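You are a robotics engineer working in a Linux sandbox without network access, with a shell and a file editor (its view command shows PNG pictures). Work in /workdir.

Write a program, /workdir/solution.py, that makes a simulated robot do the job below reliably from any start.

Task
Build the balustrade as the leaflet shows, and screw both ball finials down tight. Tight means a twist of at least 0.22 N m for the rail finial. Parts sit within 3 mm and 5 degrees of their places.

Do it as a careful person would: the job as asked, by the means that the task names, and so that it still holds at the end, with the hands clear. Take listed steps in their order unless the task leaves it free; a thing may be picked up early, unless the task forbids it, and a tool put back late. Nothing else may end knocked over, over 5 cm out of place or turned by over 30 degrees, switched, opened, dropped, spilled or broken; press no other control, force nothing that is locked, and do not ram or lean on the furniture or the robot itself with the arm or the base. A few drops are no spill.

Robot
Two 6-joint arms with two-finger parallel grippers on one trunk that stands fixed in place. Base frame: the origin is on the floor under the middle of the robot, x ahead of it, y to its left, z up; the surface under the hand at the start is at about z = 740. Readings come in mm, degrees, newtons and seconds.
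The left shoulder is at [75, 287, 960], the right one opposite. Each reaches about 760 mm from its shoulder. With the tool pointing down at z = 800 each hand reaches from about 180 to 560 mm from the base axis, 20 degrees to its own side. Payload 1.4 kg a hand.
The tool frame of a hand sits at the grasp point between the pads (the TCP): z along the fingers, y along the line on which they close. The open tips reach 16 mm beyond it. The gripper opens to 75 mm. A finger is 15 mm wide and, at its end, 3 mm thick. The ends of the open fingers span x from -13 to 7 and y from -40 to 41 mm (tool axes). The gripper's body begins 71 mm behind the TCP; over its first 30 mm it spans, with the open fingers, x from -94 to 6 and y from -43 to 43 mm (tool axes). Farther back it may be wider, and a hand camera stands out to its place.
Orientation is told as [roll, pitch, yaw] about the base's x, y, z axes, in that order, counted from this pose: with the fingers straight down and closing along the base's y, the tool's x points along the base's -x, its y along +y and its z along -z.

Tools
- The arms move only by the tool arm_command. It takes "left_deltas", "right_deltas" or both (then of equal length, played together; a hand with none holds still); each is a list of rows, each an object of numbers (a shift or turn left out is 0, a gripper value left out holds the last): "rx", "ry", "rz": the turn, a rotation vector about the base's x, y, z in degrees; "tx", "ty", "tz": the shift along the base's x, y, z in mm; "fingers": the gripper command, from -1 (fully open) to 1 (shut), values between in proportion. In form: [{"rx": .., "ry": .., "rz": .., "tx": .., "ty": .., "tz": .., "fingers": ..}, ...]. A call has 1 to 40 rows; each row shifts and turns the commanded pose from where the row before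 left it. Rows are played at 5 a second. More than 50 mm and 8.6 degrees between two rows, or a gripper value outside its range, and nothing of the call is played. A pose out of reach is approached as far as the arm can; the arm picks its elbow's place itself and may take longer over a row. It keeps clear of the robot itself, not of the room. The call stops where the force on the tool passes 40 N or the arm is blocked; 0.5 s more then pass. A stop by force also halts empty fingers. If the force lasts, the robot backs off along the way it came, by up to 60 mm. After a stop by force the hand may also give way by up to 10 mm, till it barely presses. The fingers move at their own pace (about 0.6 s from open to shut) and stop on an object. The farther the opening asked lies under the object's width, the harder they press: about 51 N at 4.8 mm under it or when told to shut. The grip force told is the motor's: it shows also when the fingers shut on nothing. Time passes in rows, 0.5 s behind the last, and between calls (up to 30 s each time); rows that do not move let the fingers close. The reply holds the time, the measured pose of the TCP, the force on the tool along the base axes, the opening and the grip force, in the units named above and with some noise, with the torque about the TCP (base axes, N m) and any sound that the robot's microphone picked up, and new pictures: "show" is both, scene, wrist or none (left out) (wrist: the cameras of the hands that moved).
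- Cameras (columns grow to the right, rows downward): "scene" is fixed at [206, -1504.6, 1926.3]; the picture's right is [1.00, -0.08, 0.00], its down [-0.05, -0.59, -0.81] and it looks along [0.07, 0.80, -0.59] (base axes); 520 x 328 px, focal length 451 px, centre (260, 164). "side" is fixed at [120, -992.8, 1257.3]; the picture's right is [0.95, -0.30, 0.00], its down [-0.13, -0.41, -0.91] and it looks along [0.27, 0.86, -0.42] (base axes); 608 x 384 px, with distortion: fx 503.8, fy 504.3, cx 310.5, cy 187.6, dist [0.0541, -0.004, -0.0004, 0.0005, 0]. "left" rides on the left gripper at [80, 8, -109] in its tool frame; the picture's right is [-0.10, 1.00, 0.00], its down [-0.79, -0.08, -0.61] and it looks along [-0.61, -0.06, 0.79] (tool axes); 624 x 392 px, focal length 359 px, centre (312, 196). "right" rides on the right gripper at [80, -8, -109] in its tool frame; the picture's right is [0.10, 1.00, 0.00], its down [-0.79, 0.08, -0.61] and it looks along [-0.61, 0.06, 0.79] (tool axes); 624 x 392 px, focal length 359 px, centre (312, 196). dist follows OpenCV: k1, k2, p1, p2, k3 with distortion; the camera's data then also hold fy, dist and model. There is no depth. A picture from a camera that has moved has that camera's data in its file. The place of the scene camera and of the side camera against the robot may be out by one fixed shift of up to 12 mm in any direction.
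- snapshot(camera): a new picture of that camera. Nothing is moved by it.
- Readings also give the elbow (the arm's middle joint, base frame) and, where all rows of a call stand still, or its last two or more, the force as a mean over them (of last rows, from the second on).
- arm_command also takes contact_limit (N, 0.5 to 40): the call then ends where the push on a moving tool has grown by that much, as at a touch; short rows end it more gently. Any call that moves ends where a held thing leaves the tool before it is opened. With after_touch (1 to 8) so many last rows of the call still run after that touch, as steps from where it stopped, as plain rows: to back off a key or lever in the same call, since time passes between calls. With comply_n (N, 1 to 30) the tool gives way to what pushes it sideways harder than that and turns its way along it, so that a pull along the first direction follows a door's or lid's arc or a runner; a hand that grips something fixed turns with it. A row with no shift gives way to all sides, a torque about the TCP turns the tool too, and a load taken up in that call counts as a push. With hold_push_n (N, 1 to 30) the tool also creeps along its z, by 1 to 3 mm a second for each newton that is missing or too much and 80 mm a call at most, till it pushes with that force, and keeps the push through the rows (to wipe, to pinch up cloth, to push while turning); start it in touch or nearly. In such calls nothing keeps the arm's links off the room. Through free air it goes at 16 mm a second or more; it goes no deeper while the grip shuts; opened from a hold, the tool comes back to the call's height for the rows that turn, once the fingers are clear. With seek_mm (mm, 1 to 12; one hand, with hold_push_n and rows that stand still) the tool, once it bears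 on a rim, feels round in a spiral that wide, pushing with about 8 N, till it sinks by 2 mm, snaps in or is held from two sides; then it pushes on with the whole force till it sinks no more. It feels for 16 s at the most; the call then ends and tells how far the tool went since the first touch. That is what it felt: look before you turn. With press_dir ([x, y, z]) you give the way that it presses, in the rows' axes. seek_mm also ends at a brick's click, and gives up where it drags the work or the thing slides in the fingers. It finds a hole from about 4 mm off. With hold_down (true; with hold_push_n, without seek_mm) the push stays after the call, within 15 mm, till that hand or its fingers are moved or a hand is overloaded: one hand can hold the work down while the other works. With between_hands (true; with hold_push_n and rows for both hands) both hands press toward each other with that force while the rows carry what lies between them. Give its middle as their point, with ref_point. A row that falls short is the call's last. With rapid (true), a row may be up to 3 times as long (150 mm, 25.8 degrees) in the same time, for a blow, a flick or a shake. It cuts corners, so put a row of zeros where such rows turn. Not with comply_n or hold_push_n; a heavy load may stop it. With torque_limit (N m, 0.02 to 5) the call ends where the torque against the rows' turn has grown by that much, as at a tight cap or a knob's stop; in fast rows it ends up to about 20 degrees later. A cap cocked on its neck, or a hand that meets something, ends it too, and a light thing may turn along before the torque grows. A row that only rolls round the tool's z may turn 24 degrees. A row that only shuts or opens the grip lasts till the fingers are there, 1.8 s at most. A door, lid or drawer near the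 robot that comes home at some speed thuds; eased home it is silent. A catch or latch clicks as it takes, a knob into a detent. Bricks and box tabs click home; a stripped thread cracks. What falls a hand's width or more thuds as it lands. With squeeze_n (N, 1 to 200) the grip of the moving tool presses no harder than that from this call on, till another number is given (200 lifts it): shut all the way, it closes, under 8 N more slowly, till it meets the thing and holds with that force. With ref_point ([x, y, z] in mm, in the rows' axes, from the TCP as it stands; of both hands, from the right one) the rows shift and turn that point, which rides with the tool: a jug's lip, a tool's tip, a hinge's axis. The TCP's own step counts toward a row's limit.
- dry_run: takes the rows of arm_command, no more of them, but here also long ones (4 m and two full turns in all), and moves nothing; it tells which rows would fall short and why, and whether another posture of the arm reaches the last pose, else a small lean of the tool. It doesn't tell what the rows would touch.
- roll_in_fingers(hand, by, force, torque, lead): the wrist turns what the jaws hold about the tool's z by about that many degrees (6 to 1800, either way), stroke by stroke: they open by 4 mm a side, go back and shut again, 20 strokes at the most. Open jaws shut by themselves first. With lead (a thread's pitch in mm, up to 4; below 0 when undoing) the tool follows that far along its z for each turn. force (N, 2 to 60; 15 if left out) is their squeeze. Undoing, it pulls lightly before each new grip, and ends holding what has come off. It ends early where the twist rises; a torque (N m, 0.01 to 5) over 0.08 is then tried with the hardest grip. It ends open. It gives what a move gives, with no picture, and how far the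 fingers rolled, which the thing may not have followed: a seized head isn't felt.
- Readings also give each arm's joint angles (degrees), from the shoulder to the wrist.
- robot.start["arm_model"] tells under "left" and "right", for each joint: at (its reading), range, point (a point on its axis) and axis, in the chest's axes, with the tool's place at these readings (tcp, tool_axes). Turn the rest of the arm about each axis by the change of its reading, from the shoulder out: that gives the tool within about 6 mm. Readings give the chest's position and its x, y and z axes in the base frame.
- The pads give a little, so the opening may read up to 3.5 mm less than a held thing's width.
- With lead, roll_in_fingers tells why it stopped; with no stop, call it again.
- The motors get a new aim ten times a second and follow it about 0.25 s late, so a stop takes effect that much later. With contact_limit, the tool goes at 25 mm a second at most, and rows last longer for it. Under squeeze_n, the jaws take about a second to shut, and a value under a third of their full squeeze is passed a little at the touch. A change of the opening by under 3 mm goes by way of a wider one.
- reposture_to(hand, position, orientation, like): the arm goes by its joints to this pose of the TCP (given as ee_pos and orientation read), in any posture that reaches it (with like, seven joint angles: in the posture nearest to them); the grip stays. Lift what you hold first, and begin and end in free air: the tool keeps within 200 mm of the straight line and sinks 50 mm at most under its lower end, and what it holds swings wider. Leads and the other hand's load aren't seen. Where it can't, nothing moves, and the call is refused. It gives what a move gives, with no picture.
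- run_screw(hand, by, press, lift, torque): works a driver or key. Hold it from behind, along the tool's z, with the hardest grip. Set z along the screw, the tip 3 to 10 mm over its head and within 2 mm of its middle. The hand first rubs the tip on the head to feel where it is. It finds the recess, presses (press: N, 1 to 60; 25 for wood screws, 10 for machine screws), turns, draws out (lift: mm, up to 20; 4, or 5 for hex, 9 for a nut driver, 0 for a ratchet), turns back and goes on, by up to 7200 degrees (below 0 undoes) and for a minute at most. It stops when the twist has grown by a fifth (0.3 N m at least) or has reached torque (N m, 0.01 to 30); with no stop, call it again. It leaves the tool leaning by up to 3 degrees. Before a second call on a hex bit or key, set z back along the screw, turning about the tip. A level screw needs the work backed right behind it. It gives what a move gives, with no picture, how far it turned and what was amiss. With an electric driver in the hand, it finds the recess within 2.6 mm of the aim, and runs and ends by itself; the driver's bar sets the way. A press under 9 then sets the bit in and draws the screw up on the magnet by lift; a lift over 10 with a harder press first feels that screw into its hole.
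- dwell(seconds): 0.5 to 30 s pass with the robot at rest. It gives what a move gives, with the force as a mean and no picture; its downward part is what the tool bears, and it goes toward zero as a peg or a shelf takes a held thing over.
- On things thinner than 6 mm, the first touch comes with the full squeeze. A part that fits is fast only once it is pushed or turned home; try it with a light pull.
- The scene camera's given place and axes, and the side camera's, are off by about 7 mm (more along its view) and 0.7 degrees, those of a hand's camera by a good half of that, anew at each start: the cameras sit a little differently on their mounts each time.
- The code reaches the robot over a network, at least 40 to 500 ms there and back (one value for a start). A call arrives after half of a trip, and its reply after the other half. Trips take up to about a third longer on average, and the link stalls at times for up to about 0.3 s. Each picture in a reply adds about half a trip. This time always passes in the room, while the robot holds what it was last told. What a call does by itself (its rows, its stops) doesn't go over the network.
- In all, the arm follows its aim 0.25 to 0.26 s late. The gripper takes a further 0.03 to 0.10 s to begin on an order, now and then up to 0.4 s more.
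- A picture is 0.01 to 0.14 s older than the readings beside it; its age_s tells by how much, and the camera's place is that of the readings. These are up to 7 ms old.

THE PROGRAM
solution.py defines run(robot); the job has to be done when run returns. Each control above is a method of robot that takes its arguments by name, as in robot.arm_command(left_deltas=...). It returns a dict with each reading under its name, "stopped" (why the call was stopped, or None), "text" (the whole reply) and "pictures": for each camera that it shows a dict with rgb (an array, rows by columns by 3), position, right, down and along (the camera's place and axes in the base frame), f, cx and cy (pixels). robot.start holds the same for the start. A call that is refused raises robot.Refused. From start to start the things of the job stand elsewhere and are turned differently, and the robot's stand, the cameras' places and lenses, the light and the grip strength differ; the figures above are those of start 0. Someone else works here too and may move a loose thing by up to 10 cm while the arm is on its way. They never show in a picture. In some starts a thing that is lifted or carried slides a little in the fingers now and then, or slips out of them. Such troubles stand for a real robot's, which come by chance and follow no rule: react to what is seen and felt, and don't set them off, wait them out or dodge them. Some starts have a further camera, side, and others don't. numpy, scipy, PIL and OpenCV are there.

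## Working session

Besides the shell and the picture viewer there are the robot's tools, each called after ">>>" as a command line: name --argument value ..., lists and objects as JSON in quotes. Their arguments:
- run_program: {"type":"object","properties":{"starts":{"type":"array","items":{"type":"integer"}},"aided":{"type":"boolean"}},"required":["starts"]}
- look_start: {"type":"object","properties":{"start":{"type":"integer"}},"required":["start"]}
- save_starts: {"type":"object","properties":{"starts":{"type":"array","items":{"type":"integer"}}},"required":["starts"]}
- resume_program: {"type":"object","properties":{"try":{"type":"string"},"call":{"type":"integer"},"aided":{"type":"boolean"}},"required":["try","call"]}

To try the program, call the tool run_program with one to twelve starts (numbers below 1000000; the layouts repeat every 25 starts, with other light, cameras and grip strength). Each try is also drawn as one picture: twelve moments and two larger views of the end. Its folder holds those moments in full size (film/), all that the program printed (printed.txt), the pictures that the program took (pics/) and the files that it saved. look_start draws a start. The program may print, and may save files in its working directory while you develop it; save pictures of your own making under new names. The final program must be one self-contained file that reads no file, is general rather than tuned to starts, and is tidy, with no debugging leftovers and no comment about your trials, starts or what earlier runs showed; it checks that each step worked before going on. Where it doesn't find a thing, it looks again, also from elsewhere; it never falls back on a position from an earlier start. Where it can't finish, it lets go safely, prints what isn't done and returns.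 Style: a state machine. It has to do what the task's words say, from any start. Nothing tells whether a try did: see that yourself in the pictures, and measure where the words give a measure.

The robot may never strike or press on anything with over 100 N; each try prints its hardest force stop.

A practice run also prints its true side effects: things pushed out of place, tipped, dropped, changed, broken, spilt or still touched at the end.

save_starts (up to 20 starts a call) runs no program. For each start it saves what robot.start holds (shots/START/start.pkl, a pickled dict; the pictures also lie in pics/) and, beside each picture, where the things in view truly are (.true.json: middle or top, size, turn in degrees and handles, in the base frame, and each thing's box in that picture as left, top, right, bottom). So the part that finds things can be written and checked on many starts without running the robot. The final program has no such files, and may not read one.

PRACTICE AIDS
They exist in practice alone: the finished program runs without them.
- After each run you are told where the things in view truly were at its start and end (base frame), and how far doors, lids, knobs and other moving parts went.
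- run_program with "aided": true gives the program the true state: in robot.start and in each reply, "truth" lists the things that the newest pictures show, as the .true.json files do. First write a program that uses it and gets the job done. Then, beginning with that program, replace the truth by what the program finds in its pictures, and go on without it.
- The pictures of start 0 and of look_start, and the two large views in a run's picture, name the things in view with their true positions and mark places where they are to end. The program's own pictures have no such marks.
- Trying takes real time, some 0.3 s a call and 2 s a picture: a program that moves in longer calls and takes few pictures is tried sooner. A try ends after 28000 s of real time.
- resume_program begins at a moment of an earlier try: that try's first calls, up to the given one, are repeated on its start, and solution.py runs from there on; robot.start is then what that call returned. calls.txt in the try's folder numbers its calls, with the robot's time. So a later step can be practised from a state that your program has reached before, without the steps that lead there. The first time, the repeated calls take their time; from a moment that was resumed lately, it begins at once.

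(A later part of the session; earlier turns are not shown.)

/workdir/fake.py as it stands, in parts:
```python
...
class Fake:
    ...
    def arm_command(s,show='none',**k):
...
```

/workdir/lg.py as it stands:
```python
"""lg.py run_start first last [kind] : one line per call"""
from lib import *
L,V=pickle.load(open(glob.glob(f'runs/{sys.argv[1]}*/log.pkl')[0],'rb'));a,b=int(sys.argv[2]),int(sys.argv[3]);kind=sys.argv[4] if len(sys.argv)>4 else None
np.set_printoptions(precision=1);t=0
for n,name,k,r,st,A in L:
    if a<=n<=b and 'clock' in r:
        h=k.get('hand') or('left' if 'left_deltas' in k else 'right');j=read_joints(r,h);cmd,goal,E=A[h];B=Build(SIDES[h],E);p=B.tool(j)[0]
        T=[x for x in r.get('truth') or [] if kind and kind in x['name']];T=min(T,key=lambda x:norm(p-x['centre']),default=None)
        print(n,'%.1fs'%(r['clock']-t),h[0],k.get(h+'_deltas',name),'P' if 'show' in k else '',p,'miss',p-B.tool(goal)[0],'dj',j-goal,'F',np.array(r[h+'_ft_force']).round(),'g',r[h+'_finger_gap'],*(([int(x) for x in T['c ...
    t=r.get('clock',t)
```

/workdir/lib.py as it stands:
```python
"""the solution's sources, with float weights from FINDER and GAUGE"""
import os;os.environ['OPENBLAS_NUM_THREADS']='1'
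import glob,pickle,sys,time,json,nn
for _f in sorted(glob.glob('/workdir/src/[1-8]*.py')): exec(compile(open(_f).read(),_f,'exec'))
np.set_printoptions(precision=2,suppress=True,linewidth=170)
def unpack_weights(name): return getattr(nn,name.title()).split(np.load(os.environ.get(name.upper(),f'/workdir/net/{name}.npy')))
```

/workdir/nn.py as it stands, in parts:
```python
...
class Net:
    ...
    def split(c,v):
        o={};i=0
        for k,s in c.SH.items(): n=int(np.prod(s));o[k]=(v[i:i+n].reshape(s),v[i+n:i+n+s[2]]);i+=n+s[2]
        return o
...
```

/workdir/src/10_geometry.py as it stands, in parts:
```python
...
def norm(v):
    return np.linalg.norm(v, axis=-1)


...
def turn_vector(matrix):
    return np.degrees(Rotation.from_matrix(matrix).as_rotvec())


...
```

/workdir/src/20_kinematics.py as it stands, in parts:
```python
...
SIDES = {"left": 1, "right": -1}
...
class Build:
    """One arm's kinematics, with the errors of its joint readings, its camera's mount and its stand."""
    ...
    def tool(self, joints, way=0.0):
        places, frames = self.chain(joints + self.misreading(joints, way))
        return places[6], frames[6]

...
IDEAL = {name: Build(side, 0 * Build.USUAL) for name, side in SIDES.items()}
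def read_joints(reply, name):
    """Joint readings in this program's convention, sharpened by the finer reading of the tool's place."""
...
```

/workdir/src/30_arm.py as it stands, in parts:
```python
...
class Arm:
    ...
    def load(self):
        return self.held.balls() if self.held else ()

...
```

```bash
cd /workdir && cat src/20_kinematics*; tail -5 net/f4.log; tail -3 net/f3.log; cat mk.sh; tail -3 mk.log
```

```text
# ---------------------------------------------------------------- the arms' build

SIDES = {"left": 1, "right": -1}
JOINT_AXES = (2, 1, 1, 1, 0, 2)
LINKS = np.array([[20, 0, 0], [0, 0, 264], [245, 0, 60], [0, 0, -74], [0, 0, 0], [-44, 0, -166.3]])
JOINT_LOW = np.array([-148.0, -88, -58, -178, -88, -118])
JOINT_HIGH = np.array([148.0, 118, 85, -2, 88, 118])
# Degrees by which a joint trails its command, against its motion and one-sidedly: unloaded, and per N m of load.
FRICTION = np.array([[0.42, 0.35, 0.15, 0.74, 0.82, 0.87], [0, 0.12, 0.16, 0.47, 0.95, 0]])
SAG = np.array([[0, 0.09, -0.08, -0.06, 0.03, 0], [0, -0.02, -0.02, 0.09, -0.42, 0]])
LASH = np.array([-0.15, -0.05, -0.03, -0.06, -0.16, -0.2])
STIFFNESS = np.array([1.4, 1.4, 1.4, 0.175, 0.175, 0.175])  # N m per degree
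CAMERA_AXES = Rotation.from_matrix([[-0.0974, -0.787, -0.6093], [0.9953, -0.0772, -0.0595],
                                    [-0.0002, -0.6121, 0.7908]]).as_matrix()
CAMERA_PLACE = np.array([80.0, 7.9, -109.9])
FULL_GAP = 75.0
TRUEST_POSE = np.array([0.0, 30, -7, -23, 0, 0])            # where the tool's place is read without error

# Balls (x, y, z, radius) that fill a hand, in tool axes; a finger's y counts from its inner face.
FINGER_BALLS = np.array(
    [[x, thick / 2, z, max(thick / 2, 2.5)]
     for z, back, thick, count in [(13.5, -2, 3, 2), (8, -7, 4, 3), (1, -13, 5, 3), (-7, -17, 6, 3), (-16, -22, 8, 3),
                                   (-28, -30, 13, 3), (-42, -46, 19, 3), (-58, -94, 24, 5)]
     for x in np.linspace(back + max(thick / 2, 2.5), 7.5 - max(thick / 2, 2.5), count)])
PALM_BALLS = np.array(
    [[x, y, -78, 12] for x in (-84, -64, -44, -24, -4) for y in (-33, -11, 11, 33)]
    + [[-44, 0, z, 31] for z in (-105, -135, -165)] + [[-78, 0, -98, 20]]
    + [[x, x / 11, -123, 8] for x in (-5, 10, 25, 40, 55)] + [[87, 8, -121, 21]], float)
# The robot's shelf, trunk and shoulders, with the allowance that its own guard keeps round them.
ROBOT_BODY = [Solid(np.array([-20.0, 0, 822.5]), (183, 41.5, 436), 20, about(0, 90)), cylinder([-120, 0, 1300], 45, 800),
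              cylinder([60, 300, 945], 58, 200), cylinder([60, -300, 945], 58, 200)]


class Build:
    """One arm's kinematics, with the errors of its joint readings, its camera's mount and its stand."""

    # joint offsets, camera shift and turn, stand shift and turn, joint flex per N m, offsets that pass with the posture
    USUAL = np.r_[0, 0.05, 0.1, 0, 0, 0.5, np.zeros(10), -0.9, 0, 0, 0.04, 0.08, 0.37, 0.62, np.zeros(7)]
    SPREAD = np.r_[0.45, 0.35, 0.3, 2.7, 1.6, 2, 3, 2.2, 4, 0.3, 0.3, 0.3, 0.8, 0.8, 0.6, 0.15, 0.3, 1e-3,
                   1e-3, 0.01, 0.02, 0.08, 0.08, 1e-3, 0.09, 0.08, 0.08, 0.13, 0.13, 0.15]

    def __init__(self, side, errors=USUAL):
        self.side, self.errors, self.offsets = side, errors, errors[:6]
        mirror = np.diag([1.0, side, 1.0])
        self.camera_place = mirror @ CAMERA_PLACE + errors[6:9]
        self.camera_axes = mirror @ CAMERA_AXES @ np.diag([side, 1.0, 1.0]) @ turn(errors[9:12])
        self.root, self.root_axes = np.array([60.0, 300.0 * side, 960.0]), np.eye(3)
        ideal = self.chain(TRUEST_POSE)[0][6]
        self.root_axes = turn(errors[15:18])
        self.root = self.root + ideal - self.tool(TRUEST_POSE)[0] + errors[12:15]
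        self.offsets = errors[:6] + errors[24:]

    def chain(self, angles):
        """Places and axes of the six joints and of the tool, for true joint angles."""
        place, axes = np.broadcast_to(self.root, angles.shape[:-1] + (3,)), self.root_axes
        places, frames = [place], []
        for j in range(6):
            axes = axes @ about(JOINT_AXES[j], angles[..., j])
            place = place + axes @ LINKS[j]
            places.append(place)
            frames.append(axes)
        return places, frames + [axes @ TOOL_DOWN]

    def burden(self, joints):
        """The torque (N m) that the arm's own weight puts on each joint."""
        places, frames = self.chain(joints)
        weights = [((places[1] + places[2]) / 2, 1.47), ((places[2] + places[3]) / 2, 0.98),
                   ((places[3] + places[4]) / 2, 0.47), (places[4] - 20 * frames[4][..., 2], 0.4),
                   (places[6] + frames[6] @ [-44, 0, -100], 0.7)]
        torque = np.zeros(joints.shape)
        for j in range(1, 5):
            lever = sum(mass * (place - places[j]) for place, mass in weights[j - 1:])
            axis = frames[j][..., JOINT_AXES[j]]
            torque[..., j] = 9.81e-3 * (lever[..., 0] * axis[..., 1] - lever[..., 1] * axis[..., 0])
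        return torque

    def misreading(self, joints, way=0.0):
        """True minus read joint angles: a fixed offset, bending under the arm's weight, and backlash."""
        return self.offsets + self.errors[18:24] * self.burden(joints) + LASH * way

    def tool(self, joints, way=0.0):
        places, frames = self.chain(joints + self.misreading(joints, way))
        return places[6], frames[6]

    def camera(self, joints, way=0.0):
        place, axes = self.tool(joints, way)
        return place + axes @ self.camera_place, axes @ self.camera_axes

    def slopes(self, joints):
        """How the tool and the camera shift (mm) and turn (degrees) with each of the errors."""
        builds = [self] + [Build(self.side, self.errors + nudge) for nudge in 1e-3 * np.eye(len(self.errors))]
        place, axes = map(np.array, zip(*[build.tool(joints) for build in builds]))
        eye = place + apply(axes, [build.camera_place for build in builds])
        eye_axes = axes @ [build.camera_axes for build in builds]
        return [1e3 * np.c_[p[1:] - p[0], turn_vector(a[1:] @ a[0].T)].T for p, a in ((place, axes), (eye, eye_axes))]

    def solve(self, place, axes):
        """The joint readings that put the tool at a pose; NaN where it is out of reach."""
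        wrist = (place - 44 * axes[..., 0] - 166.3 * axes[..., 2] - self.root) @ self.root_axes
        yaw = heading(wrist)
        m = about(2, -yaw) @ self.root_axes.T @ axes @ TOOL_DOWN
        pitch = np.arctan2(m[..., 0, 2], m[..., 2, 2])
        out = np.hypot(wrist[..., 0], wrist[..., 1]) - 20 + 74 * np.sin(pitch)
        up = wrist[..., 2] + 74 * np.cos(pitch)
        span, upper, fore = np.hypot(out, up), 264.0, np.hypot(245, 60)
        with np.errstate(invalid="ignore"):
            shoulder = np.arctan2(out, up) - np.arccos((upper ** 2 + span ** 2 - fore ** 2) / (2 * upper * span))
            elbow = np.arccos((span ** 2 - upper ** 2 - fore ** 2) / (2 * upper * fore)) - np.arctan2(245, 60)
        angles = np.degrees(np.stack([np.radians(yaw), shoulder, elbow, pitch - shoulder - elbow,
                                      np.arcsin(np.clip(-m[..., 1, 2], -1, 1)),
                                      np.arctan2(m[..., 1, 0], m[..., 1, 1])], -1))
        return angles - self.misreading(angles)

    def jacobian(self, joints):
        """Tool motion (m and rad) per radian of each joint."""
        places, frames = self.chain(joints)
        axes = np.array([frames[j][:, JOINT_AXES[j]] for j in range(6)])
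        return np.vstack([np.cross(axes, places[6] - np.array(places[:6])).T / 1000, axes.T])

    def balls(self, joints, gap, load=()):
        """Balls that fill the hand, its load and the arm, for each row of joints; the fingers come first."""
        places, frames = self.chain(joints + self.misreading(joints))
        finger = FINGER_BALLS + [0, gap / 2, 0, 0]
        hand = np.vstack([finger, finger * [1, -1, 1, 1], PALM_BALLS * [1, self.side, 1, 1], np.reshape(load, (-1, 4))])
        arm = [(places[4] + 55 * frames[3][..., 0], 38), (places[4] + 30 * frames[3][..., 2], 36), (places[3], 40)]
        arm += [(places[3] + share * (places[2] - places[3]), 38) for share in (0.2, 0.4, 0.6, 0.8, 1.0)]
        centres = np.concatenate([places[6][:, None] + hand[:, :3] @ inverse(frames[6]),
                                  np.stack([centre for centre, _ in arm], 1)], 1)
        radii = np.r_[hand[:, 3], [radius for _, radius in arm]]
        return np.concatenate([centres, np.broadcast_to(radii[:, None], centres.shape[:2] + (1,))], -1)


def joint_room(joints):
    """Degrees to the nearest end of a joint's range; negative out of reach."""
    return np.nan_to_num(np.minimum(joints - JOINT_LOW, JOINT_HIGH - joints).min(-1), nan=-99.0)


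IDEAL = {name: Build(side, 0 * Build.USUAL) for name, side in SIDES.items()}


def read_joints(reply, name):
    """Joint readings in this program's convention, sharpened by the finer reading of the tool's place."""
    q, side = reply[name + "_joint angles"], SIDES[name]
    joints = np.array([-side * q[0], q[1], q[3] - 90, q[4] - 90, side * (q[5] - 90), side * q[6]])
    jacobian = IDEAL[name].jacobian(joints)[:3] * np.radians(1000)
    miss = reply[name + "_ee_pos"] - IDEAL[name].tool(joints)[0]
    return joints + jacobian.T @ np.linalg.solve(jacobian @ jacobian.T + 9 * np.eye(3), miss)


28 min step 6410 ce 0.1870 off 0.2379 scale 0.1539 hit 0.8662
30 min step 6831 ce 0.1740 off 0.2360 scale 0.1518 hit 0.8701
32 min step 7281 ce 0.1655 off 0.2283 scale 0.1479 hit 0.8773
35 min step 7665 ce 0.1619 off 0.2245 scale 0.1444 hit 0.8812
done 7741
32 min step 9562 ce 0.1582 off 0.2268 scale 0.1487 hit 0.8736
35 min step 10087 ce 0.1523 off 0.2230 scale 0.1456 hit 0.8774
done 10202
#!/bin/bash
# mk.sh runs... : labels and patches
cd /workdir
for d in "$@"; do python3 lab2.py $d && HARD=1 python3 patch.py lab/$(basename $d).ix; done
runs/019_start166 116 gauge [-0.2 -0.7 -0.1  0.  -0.1 -0. ] per view [0.22 0.33 0.14 0.06 0.04 0.08]
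runs/019_start169 130 gauge [ 0.5 -0.9 -0.2  0.   0.   0.1] per view [0.19 0.2  0.14 0.05 0.04 0.06]
runs/019_start171 93 gauge [-0.1 -0.6 -0.1  0.  -0.  -0. ] per view [0.23 0.33 0.14 0.06 0.06 0.09]
```

```bash
cd /workdir && cat > blk.py <<'E'
from lib import *
np.set_printoptions(precision=0,suppress=True,linewidth=200)
ok=[];bad=[]
for f in sorted(glob.glob('runs/01[5-9]_*/log.pkl')):
    L,V=pickle.load(open(f,'rb'));pj=None
    for n,name,k,r,st,A in L:
        if 'clock' not in r or name!='arm_command': continue
        h='left' if 'left_deltas' in k else 'right';j=read_joints(r,h);s=SIDES[h];jm=j*[s,1,1,1,s,s];o='left' if s<0 else 'right';oj=read_joints(r,o)*[-s,1,1,1,-s,-s]
        if r['stopped'] and 'block' in r['stopped']:
            print(f[5:17],n,st,h,k.get(h+'_deltas'),jm,'cmd',A[h][0]*[s,1,1,1,s,s],'other',oj,np.round(r[h+'_ee_pos']),'elbow',np.round(r[h+'_elbow']),r['stopped'][:60],r[h+'_finger_gap']);bad.append(jm)
        else: ok.append(jm)
ok=np.array(ok);print(len(ok),(ok[:,0]<-45).sum(),((ok[:,0]<-45)&(ok[:,3]<-90)).sum(),(ok[:,3]<-90).sum())
m=ok[(ok[:,0]<-45)&(ok[:,3]<-85)];print(np.unique((m/4).round()*4,axis=0)[:60])
E
python3 blk.py
```

```text
015_start76/ 311 CHOOSE right 14 [-11.  41.  -1. -36.  -8.  78.] cmd [ 17.  33.  15. -43.  -6.  61.] other [ 70.  -9. -12. -19.   0.   0.] [ 434. -165.  815.] elbow [ 250. -264. 1159.] stopped in row 9 (right hand): the arm was blocked; the comm 0.0
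015_start78/ 380 PICK right 3 [ 47.  29.  36. -32. -13.  25.] cmd [ 48.  29.  37. -31. -14.  25.] other [ 70. -10. -11. -20.   1.  -0.] [ 202. -370.  822.] elbow [ 159. -407. 1192.] stopped in row 1 (right hand): the arm was blocked (arm near 53.6
015_start90/ 48 PICK right 24 [-21.   4.  56. -51.  13. -29.] cmd [ -6.  10.  48. -53. -16.  67.] other [ 69. -10. -10. -20.   1.   0.] [ 208. -305.  819.] elbow [  94. -287. 1223.] stopped in row 22 (right hand): the arm was blocked (arm nea 50.2
015_start90/ 88 PICK right 9 [-60.  26.  24. -37.   8. -17.] cmd [-41.   7.  45. -46.   5.  -9.] other [ 69.  -9. -11. -20.  -0.   1.] [ 213. -110.  828.] elbow [ 128. -184. 1198.] stopped in row 8 (right hand): the arm was blocked (arm near 51.3
015_start90/ 100 PICK right 25 [-62.  28.  21. -35.   8. -14.] cmd [ -6. -10.  57. -45.  -6.  56.] other [ 70.  -8. -10. -21.  -2.  -0.] [208. -94. 827.] elbow [ 128. -172. 1193.] stopped in row 23 (right hand): the arm was blocked (arm nea 51.3
015_start90/ 105 RECOVER right 11 [-62.  28.  21. -35.   8. -13.] cmd [-62.  28.  21. -35.   8. -13.] other [ 70.  -8. -10. -22.  -2.   0.] [208. -94. 827.] elbow [ 128. -172. 1193.] stopped in row 1 (right hand): the arm was blocked (arm near 63.5
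015_start90/ 124 PICK right 18 [-63.  24.  23. -41.   4. -20.] cmd [-11.   9.  49. -50.   4.  -3.] other [ 69. -10.  -9. -22.   0.   0.] [209. -66. 833.] elbow [ 118. -189. 1202.] stopped in row 17 (right hand): the arm was blocked (arm nea 51.3
016_start105 51 PICK right 10 [ -49.   47.   -6. -115.   25.   11.] cmd [ -51.   51.   -4. -109.   21.   12.] other [ 70. -10. -10. -20.   1.   0.] [529. 147. 921.] elbow [ 199. -138. 1139.] stopped in row 10 (right hand): the arm was blocked (hand on 26.9
016_start115 48 PICK left 35 [-58.  25.  19. -76. -33. -23.] cmd [ 70. -11.  -9. -21.  -1.   1.] other [ 70. -10. -11. -19.  -0.  -0.] [ 221. -106.  857.] elbow [ 130.  187. 1199.] stopped in row 35 (left hand): the arm was blocked (arm near 51.4
019_start171 90 PLACE_BASE right 3 [ -54.   58.  -22. -102.   -2.   -2.] cmd [ -60.   60.  -23. -104.  -13.    2.] other [ 70. -11.  -9. -19.   1.   1.] [453. 252. 864.] elbow [ 203. -102. 1100.] stopped in row 3 (right hand): the arm was blocked; the comm 24.5
019_start171 467 PICK left 7 [-74.  59. -24. -98.  25.  12.] cmd [ -75.   64.  -19. -107.   25.   12.] other [ 69. -10. -10. -20.   1.   1.] [ 301. -324.  865.] elbow [ 126.   63. 1097.] stopped in row 7 (left hand): the arm was blocked; the comma 44.0
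019_start171 471 RECOVER left 1 [-75.  59. -24. -98.  26.  12.] cmd [-74.  59. -24. -98.  25.  12.] other [ 69. -10. -10. -20.   1.   1.] [ 298. -324.  865.] elbow [ 125.   63. 1097.] stopped in row 1 (left hand): the arm was blocked; the comma 44.0
019_start172 527 SET_DOWN right 11 [ -51.   40.   -4. -117.  -32.  -21.] cmd [-40.  39. -29. -60. -34. -20.] other [ 70. -10. -10. -20.   0.   0.] [401. 243. 990.] elbow [ 179. -152. 1162.] stopped in row 11 (right hand): the arm was blocked; the com 34.0
019_start172 540 SET_DOWN right 7 [ -63.   53.  -27. -108.   27.    8.] cmd [ -59.   49.  -20. -115.    5.   -4.] other [ 70. -10. -10. -20.   0.   0.] [433. 291. 987.] elbow [ 164.  -92. 1117.] stopped in row 7 (right hand): the arm was blocked; the comm 33.8
22299 3926 1544 4015
[[ -76.   12.   12.  -88.   28.   16.]
 [ -76.   12.   24. -112.   28.   12.]
 [ -76.   16.   20. -112.   28.   12.]
 [ -76.   16.   24. -112.   28.   12.]
 [ -76.   56.  -20.  -96.    0.   -4.]
 [ -76.   60.  -28.  -96.   24.   12.]
 [ -76.   60.  -28.  -92.   24.   12.]
 [ -76.   60.  -24. -100.   24.   12.]
 [ -76.   60.  -20.  -96.    0.   -4.]
 [ -76.   60.  -16. -100.    0.   -4.]
 [ -76.   64.  -28. -100.   24.   12.]
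 [ -76.   64.  -24. -104.   24.   12.]
 [ -76.   64.  -20. -104.    0.   -4.]
 [ -76.   64.  -20. -100.    0.   -0.]
 [ -76.   64.  -16. -100.    0.   -4.]
 [ -72.   16.   20. -108.   24.   12.]
 [ -72.   40.    8.  -96.   -0.    4.]
 [ -72.   44.    4. -108.    8.    4.]
 [ -72.   44.    4. -108.   32.   16.]
 [ -72.   44.    4. -108.   32.   20.]
 [ -72.   44.    4. -104.   12.    4.]
 [ -72.   44.    4. -104.   28.   20.]
 [ -72.   44.    8. -108.   32.   20.]
 [ -72.   44.    8. -100.    0.    4.]
 [ -72.   48.   -8. -100.    0.    4.]
 [ -72.   48.   -0. -100.   -0.   -4.]
 [ -72.   48.    4. -116.   32.   20.]
 [ -72.   48.    4. -112.   32.   16.]
 [ -72.   48.    4. -108.   12.    4.]
 [ -72.   48.    4. -108.   28.   20.]
 [ -72.   48.    8. -116.   32.   16.]
 [ -72.   48.    8. -116.   32.   20.]
 [ -72.   48.    8. -112.   32.   20.]
 [ -72.   52.  -24.  -88.   16.    8.]
 [ -72.   52.  -16.  -88.  -20.  -16.]
 [ -72.   52.  -16.  -84.  -20.  -16.]
 [ -72.   52.  -12.  -96.   20.   12.]
 [ -72.   52.  -12.  -92.    8.    4.]
 [ -72.   52.  -12.  -88.  -20.  -16.]
 [ -72.   52.  -12.  -88.  -16.  -16.]
 [ -72.   52.   -8. -100.    0.    4.]
 [ -72.   52.   -8. -100.   20.   12.]
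 [ -72.   52.   -4. -108.   12.    8.]
 [ -72.   52.   -4. -104.   12.    8.]
 [ -72.   52.   -0. -104.   -0.   -4.]
 [ -72.   52.    4. -112.   12.    4.]
 [ -72.   52.    4. -112.   28.   20.]
 [ -72.   52.    4. -112.   28.   24.]
 [ -72.   56.  -20.  -96.    0.   -4.]
 [ -72.   56.  -20.  -92.    8.    8.]
 [ -72.   56.  -16.  -96.   -0.    4.]
 [ -72.   56.  -12. -100.    8.    4.]
 [ -72.   56.  -12. -100.   20.   12.]
 [ -72.   56.  -12.  -96.    8.    4.]
 [ -72.   56.   -8. -108.    0.    4.]
 [ -72.   56.   -8. -104.    0.    4.]
 [ -72.   56.   -8. -100.    8.    4.]
 [ -72.   56.   -4. -112.   12.    8.]
 [ -72.   56.   -4. -108.   12.    8.]
 [ -72.   56.   -0. -108.   -0.   -4.]]
```

```bash
cd /workdir && python3 - <<'E'
from lib import *
for run,ns in(('171',(90,467,471)),('172',(527,540))):
    L,V=pickle.load(open(f'runs/019_start{run}/log.pkl','rb'))
    for n,name,k,r,st,A in L:
        if n in ns: print(n,k,r['stopped'],'|',r['text'][:420].replace('\n',' / '),'\n')
E
python3 lg.py 019_start171 84 93; python3 lg.py 019_start171 460 476; cat runs/019_start171/dev.txt | cut -c1-220 | tail -32
```

```text
90 {'right_deltas': 3} stopped in row 3 (right hand): the arm was blocked; the commanded pose is now the measured one | clock: 214.5 / left_ee_pos: [161.2, 580.6, 1145.3] / left_orientation: [0.0, -39.1, 70.8] / left_ft_force: [-0.1, -0.6, -0.6] / left_mean force: [1.12, 1.0, 1.97] / left_moment: [0.0, 0.01, -0.04] / left_finger_gap: 0.0 / left_finger_force: 40.0 / left_joint angles: [-69.9, -10.6, 0.0, 80.6, 70.9, 90.5, 0.7] / left_elbow: [50.0, 273.0, 1219.0] / right_ee_pos: [453.1, 252.1, 863.7] / right_orientation: [-1.0, -65.7, 57.8] / right_ft_force: [ 

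467 {'left_deltas': 7} stopped in row 7 (left hand): the arm was blocked; the commanded pose is now the measured one | clock: 1092.9 / left_ee_pos: [300.7, -323.6, 864.8] / left_orientation: [0.7, -66.1, -47.1] / left_ft_force: [-0.1, 1.0, -2.5] / left_moment: [-0.04, 0.0, -0.01] / left_finger_gap: 44.0 / left_finger_force: 53.8 / left_joint angles: [74.3, 58.8, 0.0, 66.2, -8.3, 115.4, 11.9] / left_elbow: [126.1, 63.2, 1097.0] / right_ee_pos: [166.3, -584.3, 1148.8] / right_orientation: [0.2, -40.0, -70.4] / right_ft_force: [-0.2, 0.2, 0.5] / right_moment:  

471 {'left_deltas': 1} stopped in row 1 (left hand): the arm was blocked; the commanded pose is now the measured one | clock: 1096.9 / left_ee_pos: [298.2, -323.8, 865.2] / left_orientation: [0.7, -66.0, -46.8] / left_ft_force: [-0.4, 0.4, 0.4] / left_moment: [-0.06, -0.03, 0.02] / left_finger_gap: 44.0 / left_finger_force: 54.2 / left_joint angles: [74.6, 58.7, 0.0, 66.1, -8.0, 115.9, 12.2] / left_elbow: [125.1, 62.9, 1097.1] / right_ee_pos: [166.3, -584.4, 1148.7] / right_orientation: [0.2, -40.0, -70.4] / right_ft_force: [-0.4, -0.6, 0.5] / right_moment: 

527 {'right_deltas': 11} stopped in row 11 (right hand): the arm was blocked; the commanded pose is now the measured one | clock: 1262.7 / left_ee_pos: [163.7, 587.0, 1148.5] / left_orientation: [0.1, -40.4, 70.2] / left_ft_force: [-0.3, 0.7, -0.7] / left_moment: [0.02, -0.01, 0.0] / left_finger_gap: 60.0 / left_finger_force: 0.0 / left_joint angles: [-69.9, -10.2, 0.0, 80.2, 69.7, 90.3, 0.2] / left_elbow: [51.2, 275.0, 1220.0] / right_ee_pos: [401.0, 243.4, 990.5] / right_orientation: [-63.2, -72.4, 148.1] / right_ft_force: [0.1, -1.1, 1.8] / right_moment: [0. 

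540 {'right_deltas': 7} stopped in row 7 (right hand): the arm was blocked; the commanded pose is now the measured one | clock: 1281.4 / left_ee_pos: [163.6, 587.1, 1149.1] / left_orientation: [0.1, -40.5, 70.2] / left_ft_force: [0.7, -0.3, -0.4] / left_moment: [0.01, 0.02, -0.01] / left_finger_gap: 75.0 / left_finger_force: 0.0 / left_joint angles: [-70.0, -10.2, 0.0, 80.0, 69.7, 90.3, 0.2] / left_elbow: [51.2, 275.0, 1220.0] / right_ee_pos: [433.3, 290.8, 986.8] / right_orientation: [32.0, -81.3, 4.2] / right_ft_force: [0.5, -0.3, 1.4] / right_moment: [-0.2 

84 2.1s r 7  [508.5 196.4 853.9] miss [0.9 0.2 2. ] dj [-0.1 -0.1  0.3 -0.8  0.3 -0.4] F [10. -1. -2.] g 24.5
85 2.1s r 7  [491.  213.5 851.9] miss [ 1.6 -0.9 -0. ] dj [-0.3  0.1 -0.3  0.3  0.4 -0.4] F [  0. -14.   5.] g 24.5
86 2.0s r 7  [461.8 237.6 851.6] miss [-9.4  5.1 -0.3] dj [ 0.7 -0.2 -0.1  0.8  0.9 -0.6] F [  2. -12.   2.] g 24.5
87 2.0s r 7  [461.3 239.5 851.5] miss [  8.2 -11.3  -0.4] dj [-1.1 -0.5 -0.3  2.7 -0.2  0.1] F [  2. -15.   4.] g 24.5
88 1.3s r 3  [460.6 240.2 851.7] miss [  7.6 -10.5  -0.2] dj [-1.  -0.5 -0.5  2.9 -0.2  0. ] F [  2. -18.   3.] g 24.5
89 1.2s r 3  [460.  241.1 852. ] miss [ 6.9 -9.6  0.1] dj [-0.9 -0.5 -0.5  2.8 -0.3  0. ] F [  3. -19.   4.] g 24.5
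90 1.8s r 3  [454.8 246.9 851.5] miss [ 1.8 -3.8 -0.4] dj [-0.2 -0.2 -0.6  2.  -0.7 -0.6] F [-1. -3.  1.] g 24.5 [  54.1   58.1  -21.7 -102.     2.4    1.5] stopped in row 3 (right hand): the arm was blocked; the commanded pose is now the measured one []
91 0.9s r reposture_to  [456.3 245.8 851.7] miss [ 1.5 -1.1  0.3] dj [-0.1 -0.   0.   0.  -0.2  0.1] F [-1. -1.  2.] g 24.5
92 0.8s l reposture_to  [ 181.6  568.9 1131.2] miss [ 0.7 -0.1 -0.1] dj [-0.1  0.  -0.  -0.  -0.   0. ] F [-0. -1.  0.] g 0.0
93 1.4s l 4  [ 181.9  568.9 1131.1] miss [ 0.2 -0.  -0.1] dj [-0.  0.  0. -0. -0.  0.] F [ 0. -0. -2.] g 12.1
460 8.6s l 40  [ 320.  -316.6  852. ] miss [  4.2 -12.8   7. ] dj [-0.   2.5 -5.9  2.3  0.4  0.4] F [-0.  2.  2.] g 61.4
461 0.9s l 1 P [ 320.  -317.   852.3] miss [  4.2 -13.2   7.3] dj [-0.1  2.6 -5.8  2.1  0.5  0.4] F [-1.  1.  2.] g 61.4
462 1.4s l 3  [ 316.5 -306.2  805.2] miss [ 0.5 -2.4 -4.1] dj [-0.2  1.6 -2.9  2.4  0.9  0.6] F [ 1. -0.  2.] g 61.4
463 2.6s l 10  [ 316.9 -309.5  790.5] miss [ 1.  -5.7  1.1] dj [-0.2  1.5 -3.5  2.4  0.8  0.6] F [-0.  0.  2.] g 61.4
464 2.9s l 11  [ 316.3 -301.4  784. ] miss [ 0.4  2.4 -5.3] dj [-0.   0.5 -0.1  0.4  0.4  0. ] F [-1.  2.  1.] g 61.4
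465 2.8s l 11  [ 314.6 -305.3  789. ] miss [-1.4 -1.5 -0.4] dj [-0.2  0.2  0.  -0.6  0.4  0.2] F [-0.  0.  1.] g 61.4
466 1.6s l 1  [ 314.6 -305.3  788.9] miss [-1.3 -1.5 -0.4] dj [-0.3  0.2 -0.  -0.6  0.6  0.2] F [1. 1. 2.] g 44.0
467 2.5s l 7  [ 316.4 -305.4  833.7] miss [ 0.5 -1.6 -0.7] dj [-0.1  0.4 -0.2 -0.7  0.5  0.3] F [-0.  1. -2.] g 44.0 [-74.3  58.8 -23.8 -98.3  25.4  11.9] stopped in row 7 (left hand): the arm was blocked; the commanded pose is now the measured one []
468 0.9s l reposture_to  [ 316.9 -305.1  833.4] miss [ 0.4  0.2 -0.3] dj [ 0.   0.  -0.  -0.   0.  -0.1] F [-0. -1. -0.] g 44.0
469 0.8s r reposture_to  [ 168.5 -580.6 1142.4] miss [0. 0. 0.] dj [0. 0. 0. 0. 0. 0.] F [ 0.  0. -0.] g 0.0
470 0.9s l 1  [ 316.8 -305.1  833.3] miss [ 0.4  0.3 -0.4] dj [ 0.   0.   0.   0.   0.  -0.1] F [-0. -0. -0.] g 44.0
471 1.4s l 1  [ 314.  -305.6  834.1] miss [-2.4 -0.3  0.5] dj [-0.3 -0.1 -0.1  0.3  0.5  0.3] F [-0.  0.  0.] g 44.0 [-74.6  58.7 -23.9 -98.   25.9  12.2] stopped in row 1 (left hand): the arm was blocked; the commanded pose is now the measured one []
472 0.8s l reposture_to  [ 314.  -305.4  833.9] miss [-0.   0.2 -0.2] dj [ 0.  -0.   0.1 -0.  -0.   0. ] F [ 1. -1. -0.] g 44.0
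473 0.8s r reposture_to  [ 168.5 -580.6 1142.4] miss [0. 0. 0.] dj [0. 0. 0. 0. 0. 0.] F [ 0. -1.  0.] g 0.0
471/200 CHECK look 48.6 true [-0.7 -0.5] z49 t0 Step 2: the cover is in place.
486/208 PICK cover L-10 [299.  79. 749.] t0  Trouble: the left arm was held up: out of reach.
513/221 PICK cover L-10 [299.  79. 749.] t0  Trouble: the fingers do not get round the cover.
535/234 PICK cover L-10 [299.  79. 749.] t0  Trouble: the fingers do not get round the cover.
561/249 PICK cover L-10 [299.  79. 749.] t0  e [ 1.4 -4.2 -0. ] gap 48.0
585/260 FIT x-125 drop60 load [-0.7  0.  12.9] e [0.2 0.4 1.2] seen [0] entry true [-2.   1.9] z182 t1 rel true [-0.7  0.1] z107 t1
590/262 CHECK look 49.1 true [-0.7  0.1] z49 t0 Step 2: the cover is in place.
619/274 PICK rod L50 [560. 489. 836.] t0  e [-0.1  1.1 -0.1] gap 10.8
649/285 FIT x60 drop0 load [33.1 -0.1 31.5] e [0.1 0.2 0.6] seen [-1, 0] entry true [-1.  -0.9] z125 t1 rel true [-0.1  0.9] z97 t0
653/287 CHECK look 96.4 true [-0.1  0.9] z97 t0 Step 3: the rod is in place.
677/297 PICK rod L50 [557. 428. 837.] t0  e [-0.7  0.8  0. ] gap 10.8
712/310 FIT x0 drop0 load [31.9  0.  30.7] e [-0.8  0.1 -0.4] seen [-1, 0] entry  rel true [-0.4  1.3] z97 t0
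715/312 CHECK look 96.5 true [0. 0.] z97 t0 Step 3: the rod is in place.
733/320 PICK rod L45 [555. 368. 837.] t0  e [-0.5  0.2 -0. ] gap 10.8
768/333 FIT x-60 drop0 load [30.9 -0.1 34.9] e [ 0.1  0.5 -0.3] seen [-1, 0] entry  rel true [-0.4  0.5] z97 t0
771/335 CHECK look 95.9 true [-0.4  0.5] z97 t0 Step 3: the rod is in place.
793/345 PICK sleeve L75 [258. 427. 751.] t88 REST e [-0.8  1.1 -0.2] gap 21.7
811/352 SET_DOWN load [14.  -0.1 13.8] e [-0.3  0.2  1.3] seen [0] rel 
839/362 PICK sleeve R60 [ 358. -175.  778.] t0  e [0.8 0.4 0. ] gap 22.0
866/376 FIT x60 drop0 load [8.4 0.1 6.3] e [-0.2 -0.1 -0.2] seen [0] entry true [3.1 0.4] z205 t179 rel true [0.8 0.4] z63 t179
870/378 CHECK look 63.1 true [-0.1  0.9] z63 t180 Step 4: the sleeve is in place.
902/389 PICK cup L-35 [467. 581. 755.] t0  e [-2.  -0.5  0. ] gap 36.3
936/404 FIT x0 drop0 load [-0.4 -0.1  6. ] e [ 0.2 -0.4  0.6] seen [0] entry true [-0.5 -0.9] z198 t1 rel true [-0.5 -0.9] z55 t2
943/406 CHECK look 54.8 true [-0.5 -0.9] z55 t0 Step 4: the cup is in place.
967/416 PICK sleeve L-45 [402. 381. 778.] t0  e [ 0.1  1.  -0.1] gap 21.4
1001/431 FIT x-60 drop0 load [-10.1  -0.    9.4] e [-0.6 -0.4  0.8] seen [0] entry true [-0.8 -0.4] z204 t0 rel true [-0.8 -0.4] z63 t1
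1006/433 CHECK look 63.2 true [-0.4  0.5] z63 t0 Step 4: the sleeve is in place.
1036/444 PICK bead R45 [ 594. -257.  757.] t0  e [0.4 1.3 0.6] gap 37.5
1055/454 FIT x60 drop0 load [ 1.1 -0.   5.8] e [ 0.1 -0.1 -0.5] seen [0] entry true [-0.5 -0. ] z200 t0 rel true [-1.4  0.4] z102 t0
1058/456 CHECK look 102.7 true [-1.4  0.4] z102 t0 Step 5: the bead is in place.
1094/469 PICK urn L60 [ 317. -305.  786.] t0  e [1.2 0.7 0.2] gap 44.0 Trouble: the left arm was held up: stopped in row 7 (left hand): the arm was blocked; the commanded pose is now the measured one.
1098/473 RECOVER Trouble: the left arm was held up: stopped in row 1 (left hand): the arm was blocked; the commanded pose is now the measured one.
```

```bash
cd /workdir && cat > blk.py <<'E'
from lib import *
np.set_printoptions(precision=0,suppress=True,linewidth=200)
ok=[]
for f in sorted(glob.glob('runs/01[6-9]_*/log.pkl')):
    L,V=pickle.load(open(f,'rb'));pj=None
    for i,(n,name,k,r,st,A) in enumerate(L):
        if 'clock' not in r or name!='arm_command' or n<40: continue
        h='left' if 'left_deltas' in k else 'right';j=read_joints(r,h);s=SIDES[h]
        cmd,goal,E=(L[i+1] if i+1<len(L) else L[i])[5][h];B=Build(s,E);p,a=B.tool(j);pr,ar=IDEAL[h].tool(j)
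        cmdn=L[i+1][5][h][0] if i+1<len(L) else j
        pc,ac=IDEAL[h].tool(cmdn)
        row=(norm(p-pr),norm(turn_vector(a@ar.T)),norm(p-pc),norm(turn_vector(a@ac.T)),norm(pr-pc),norm(turn_vector(ar@ac.T)))
        if r['stopped'] and 'block' in r['stopped']: print(f[5:17],n,st,h,np.round(row,1),r['stopped'][:70])
        elif not r['stopped']: ok.append(row+(int(f[5:8]),int(f[14:17].strip('/')),n))
ok=np.array(ok)
for c in range(6): print(c,np.percentile(ok[:,c],[50,99,99.9,100]).round(1),ok[np.argsort(-ok[:,c])[:3]].round().astype(int).tolist())
E
python3 blk.py
```

```text
016_start105 51 PICK right [5. 2. 5. 2. 0. 0.] stopped in row 10 (right hand): the arm was blocked (hand on something
016_start115 48 PICK left [19.  5. 19.  5.  0.  0.] stopped in row 35 (left hand): the arm was blocked (arm near the robot
019_start171 90 PLACE_BASE right [13.  2. 13.  2.  0.  0.] stopped in row 3 (right hand): the arm was blocked; the commanded pose
019_start171 467 PICK left [39.  6. 39.  6.  0.  0.] stopped in row 7 (left hand): the arm was blocked; the commanded pose 
019_start171 471 RECOVER left [39.  6. 39.  6.  0.  0.] stopped in row 1 (left hand): the arm was blocked; the commanded pose 
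019_start172 527 SET_DOWN right [16.  3. 16.  3.  0.  0.] stopped in row 11 (right hand): the arm was blocked; the commanded pos
019_start172 540 SET_DOWN right [17.  3. 17.  3.  0.  0.] stopped in row 7 (right hand): the arm was blocked; the commanded pose
0 [ 6. 30. 43. 47.] [[47, 8, 47, 8, 0, 0, 16, 100, 97], [47, 8, 49, 8, 3, 0, 16, 100, 99], [47, 8, 38, 6, 19, 2, 16, 100, 96]]
1 [3. 7. 8. 8.] [[34, 8, 40, 9, 7, 1, 16, 100, 147], [45, 8, 49, 9, 7, 2, 16, 100, 65], [46, 8, 49, 9, 6, 1, 16, 100, 66]]
2 [ 11.  48.  91. 148.] [[10, 3, 148, 24, 138, 22, 19, 172, 501], [18, 3, 129, 18, 144, 20, 19, 172, 534], [13, 2, 116, 17, 112, 16, 19, 171, 89]]
3 [ 4.  9. 15. 24.] [[10, 3, 148, 24, 138, 22, 19, 172, 501], [18, 3, 129, 18, 144, 20, 19, 172, 534], [13, 2, 116, 17, 112, 16, 19, 171, 89]]
4 [  9.  36.  90. 144.] [[18, 3, 129, 18, 144, 20, 19, 172, 534], [10, 3, 148, 24, 138, 22, 19, 172, 501], [13, 2, 116, 17, 112, 16, 19, 171, 89]]
5 [ 1.  6. 14. 22.] [[10, 3, 148, 24, 138, 22, 19, 172, 501], [18, 3, 129, 18, 144, 20, 19, 172, 534], [13, 2, 116, 17, 112, 16, 19, 171, 89]]
```

```bash
cd /workdir && cat > solution.py <<'E'
import numpy as np
def run(robot):
    def show(t,r): print(t,r.get('stopped'),r.get('left_ee_pos'),r.get('left_joint angles'),r.get('left_ft_force'),[l for l in r['text'].split('\n') if not l.startswith(('left_','right_','chest','clock'))])
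    print(robot.dry_run(left_deltas=[dict(tz=5)]*8)['text'][:500])
    print(robot.dry_run(left_deltas=[dict(tx=-5)]*8)['text'][:500])
    print(robot.dry_run(left_deltas=[dict(tz=-5)]*8)['text'][:500])
    for d in ([{}],[dict(tz=2)],[dict(tx=-3)],[dict(tx=3)],[dict(tz=10)],[dict(tz=10)]*3,[dict(tz=20)]*3,[dict(tx=20,ty=20)]*3):
        show(d,robot.arm_command(left_deltas=[dict(dict(tx=0),**x) for x in d]))
    print(robot.snapshot(camera='scene')['text'][:50])
E
sed -n 466,472p runs/019_start171/calls.txt | cut -c1-200
```

```text
466 1090.4 s arm_command
467 1092.9 s arm_command
468 1093.8 s reposture_to
469 1094.6 s reposture_to
470 1095.5 s arm_command
471 1096.9 s arm_command
472 1097.7 s reposture_to
```

>>> resume_program --try "019_start171" --call 470 --aided true

```text
start 171: the program ran to its end; ended at 1105 s after 12 calls; force stops 0; side effects: bal urn0 is still touched; picture: runs/020_start171/film.png
truly, at the start (base frame, mm): balustrade base middle [702.0, 96.0, 844.0], turned 168.0 degrees; post foot cover middle [507.0, 317.0, 764.0], turned 74.0 degrees; post foot cover middle [627.0, 449.0, 749.0], turned -130.0 degrees; plain baluster middle [560.0, 475.0, 837.0], turned -90.0 degrees; plain baluster middle [560.0, 415.0, 837.0], turned -90.0 degrees; plain baluster middle [560.0, 355.0, 837.0], turned -90.0 degrees; baluster sleeve middle [259.0, 426.0, 751.0], turned 89.0 degrees; baluster cup middle [468.0, 581.0, 755.0], turned 156.0 degrees; baluster sleeve middle [406.0, 363.0, 778.0], turned -142.0 degrees; baluster bead middle [594.0, -257.0, 756.0], turned 119.0 degrees; baluster bead middle [279.0, -99.0, 771.0], turned -45.0 degrees; slim urn middle [316.0, -305.0, 786.0], turned 52.0 degrees; top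 rail middle [360.0, 114.0, 771.0], turned -90.0 degrees; finial collar middle [296.0, 137.0, 746.0], turned -156.0 degrees; finial collar middle [416.0, -366.0, 746.0], turned 13.0 degrees; rail finial middle [434.0, 31.0, 763.0], turned 125.0 degrees
truly, at the end (base frame, mm): balustrade base middle [505.0, 124.0, 844.0], turned 117.0 degrees; post foot cover middle [448.0, 236.0, 789.0], turned 25.0 degrees; post foot cover middle [561.0, 13.0, 789.0], turned -57.0 degrees; plain baluster middle [532.0, 71.0, 837.0], turned -118.0 degrees; plain baluster middle [504.0, 124.0, 837.0], turned -106.0 degrees; plain baluster middle [478.0, 178.0, 837.0], turned -108.0 degrees; baluster sleeve middle [532.0, 71.0, 803.0], turned 86.0 degrees; baluster cup middle [504.0, 124.0, 795.0], turned -111.0 degrees; baluster sleeve middle [478.0, 178.0, 803.0], turned -27.0 degrees; baluster bead middle [532.0, 72.0, 842.0], turned 151.0 degrees; baluster bead middle [279.0, -99.0, 771.0], turned -45.0 degrees; slim urn middle [372.0, -233.0, 871.0], turned 53.0 degrees; top rail middle [363.0, 121.0, 771.0], turned -87.0 degrees; finial collar middle [294.0, 140.0, 746.0], turned -158.0 degrees; finial collar middle [416.0, -366.0, 746.0], turned 13.0 degrees; rail finial middle [434.0, 31.0, 763.0], turned 125.0 degrees
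every row is in reach
left hand would fall short: row 6, 7, 8 (row 6: the arm would meet the robot's body; short by 5.0 mm and 0.0 degrees; no clear posture reaches the last pose from here; it does with the tool turned by [-4.0, 4.0, -14.0] degrees about the base axes)
every row is in reach
[{}] None [300.8, -323.1, 864.2] [74.3, 58.8, 0.0, 66.3, -8.3, 115.4, 11.8] [0.6, -0.6, -0.8] ["left joints allow a turn about the tool's z of: [110.0, -20.0]", 'stops so far: 2']
[{'tz': 2}] None [300.4, -323.3, 864.2] [74.3, 58.8, 0.0, 66.2, -8.3, 115.4, 11.8] [0.3, -1.2, -0.6] ["left joints allow a turn about the tool's z of: [110.0, -20.0]", 'stops so far: 2']
[{'tx': -3}] None [299.7, -323.7, 864.3] [74.4, 58.8, 0.0, 66.2, -8.3, 115.4, 11.9] [0.9, -3.4, -0.2] ["left joints allow a turn about the tool's z of: [110.0, -20.0]", 'stops so far: 2']
[{'tx': 3}] None [300.9, -323.1, 864.3] [74.3, 58.8, 0.0, 66.3, -8.3, 115.4, 11.8] [0.2, -1.3, -0.3] ["left joints allow a turn about the tool's z of: [110.0, -20.0]", 'stops so far: 2']
[{'tz': 10}] None [300.7, -322.0, 862.8] [74.3, 58.8, 0.0, 66.2, -7.7, 115.4, 11.8] [0.4, -1.8, -1.8] ["left joints allow a turn about the tool's z of: [130.0, -20.0]", 'stops so far: 2']
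[{'tz': 10}, {'tz': 10}, {'tz': 10}] stopped in row 3 (left hand): the arm was blocked; the commanded pose is now the measured one [299.6, -316.6, 868.1] [74.2, 57.8, 0.0, 64.9, -2.8, 115.3, 11.9] [0.8, 0.1, -0.6] ["left joints allow a turn about the tool's z of: [130.0, -20.0]", 'stops so far: 3', 'stopped in row 3 (left hand): the arm was blocked; the commanded pose is now the measured one']
[{'tz': 20}, {'tz': 20}, {'tz': 20}] None [299.9, -311.7, 894.7] [74.0, 55.5, 0.0, 61.3, 5.2, 115.2, 11.8] [-0.7, 0.3, -2.7] ["left joints allow a turn about the tool's z of: [130.0, -100.0]", 'stops so far: 3']
[{'tx': 20, 'ty': 20}, {'tx': 20, 'ty': 20}, {'tx': 20, 'ty': 20}] None [361.6, -249.1, 902.0] [65.7, 46.3, 0.0, 75.9, -0.1, 109.3, 8.5] [3.6, -6.6, -1.4] ["left joints allow a turn about the tool's z of: [120.0, -110.0]", 'stops so far: 3']
taken
```

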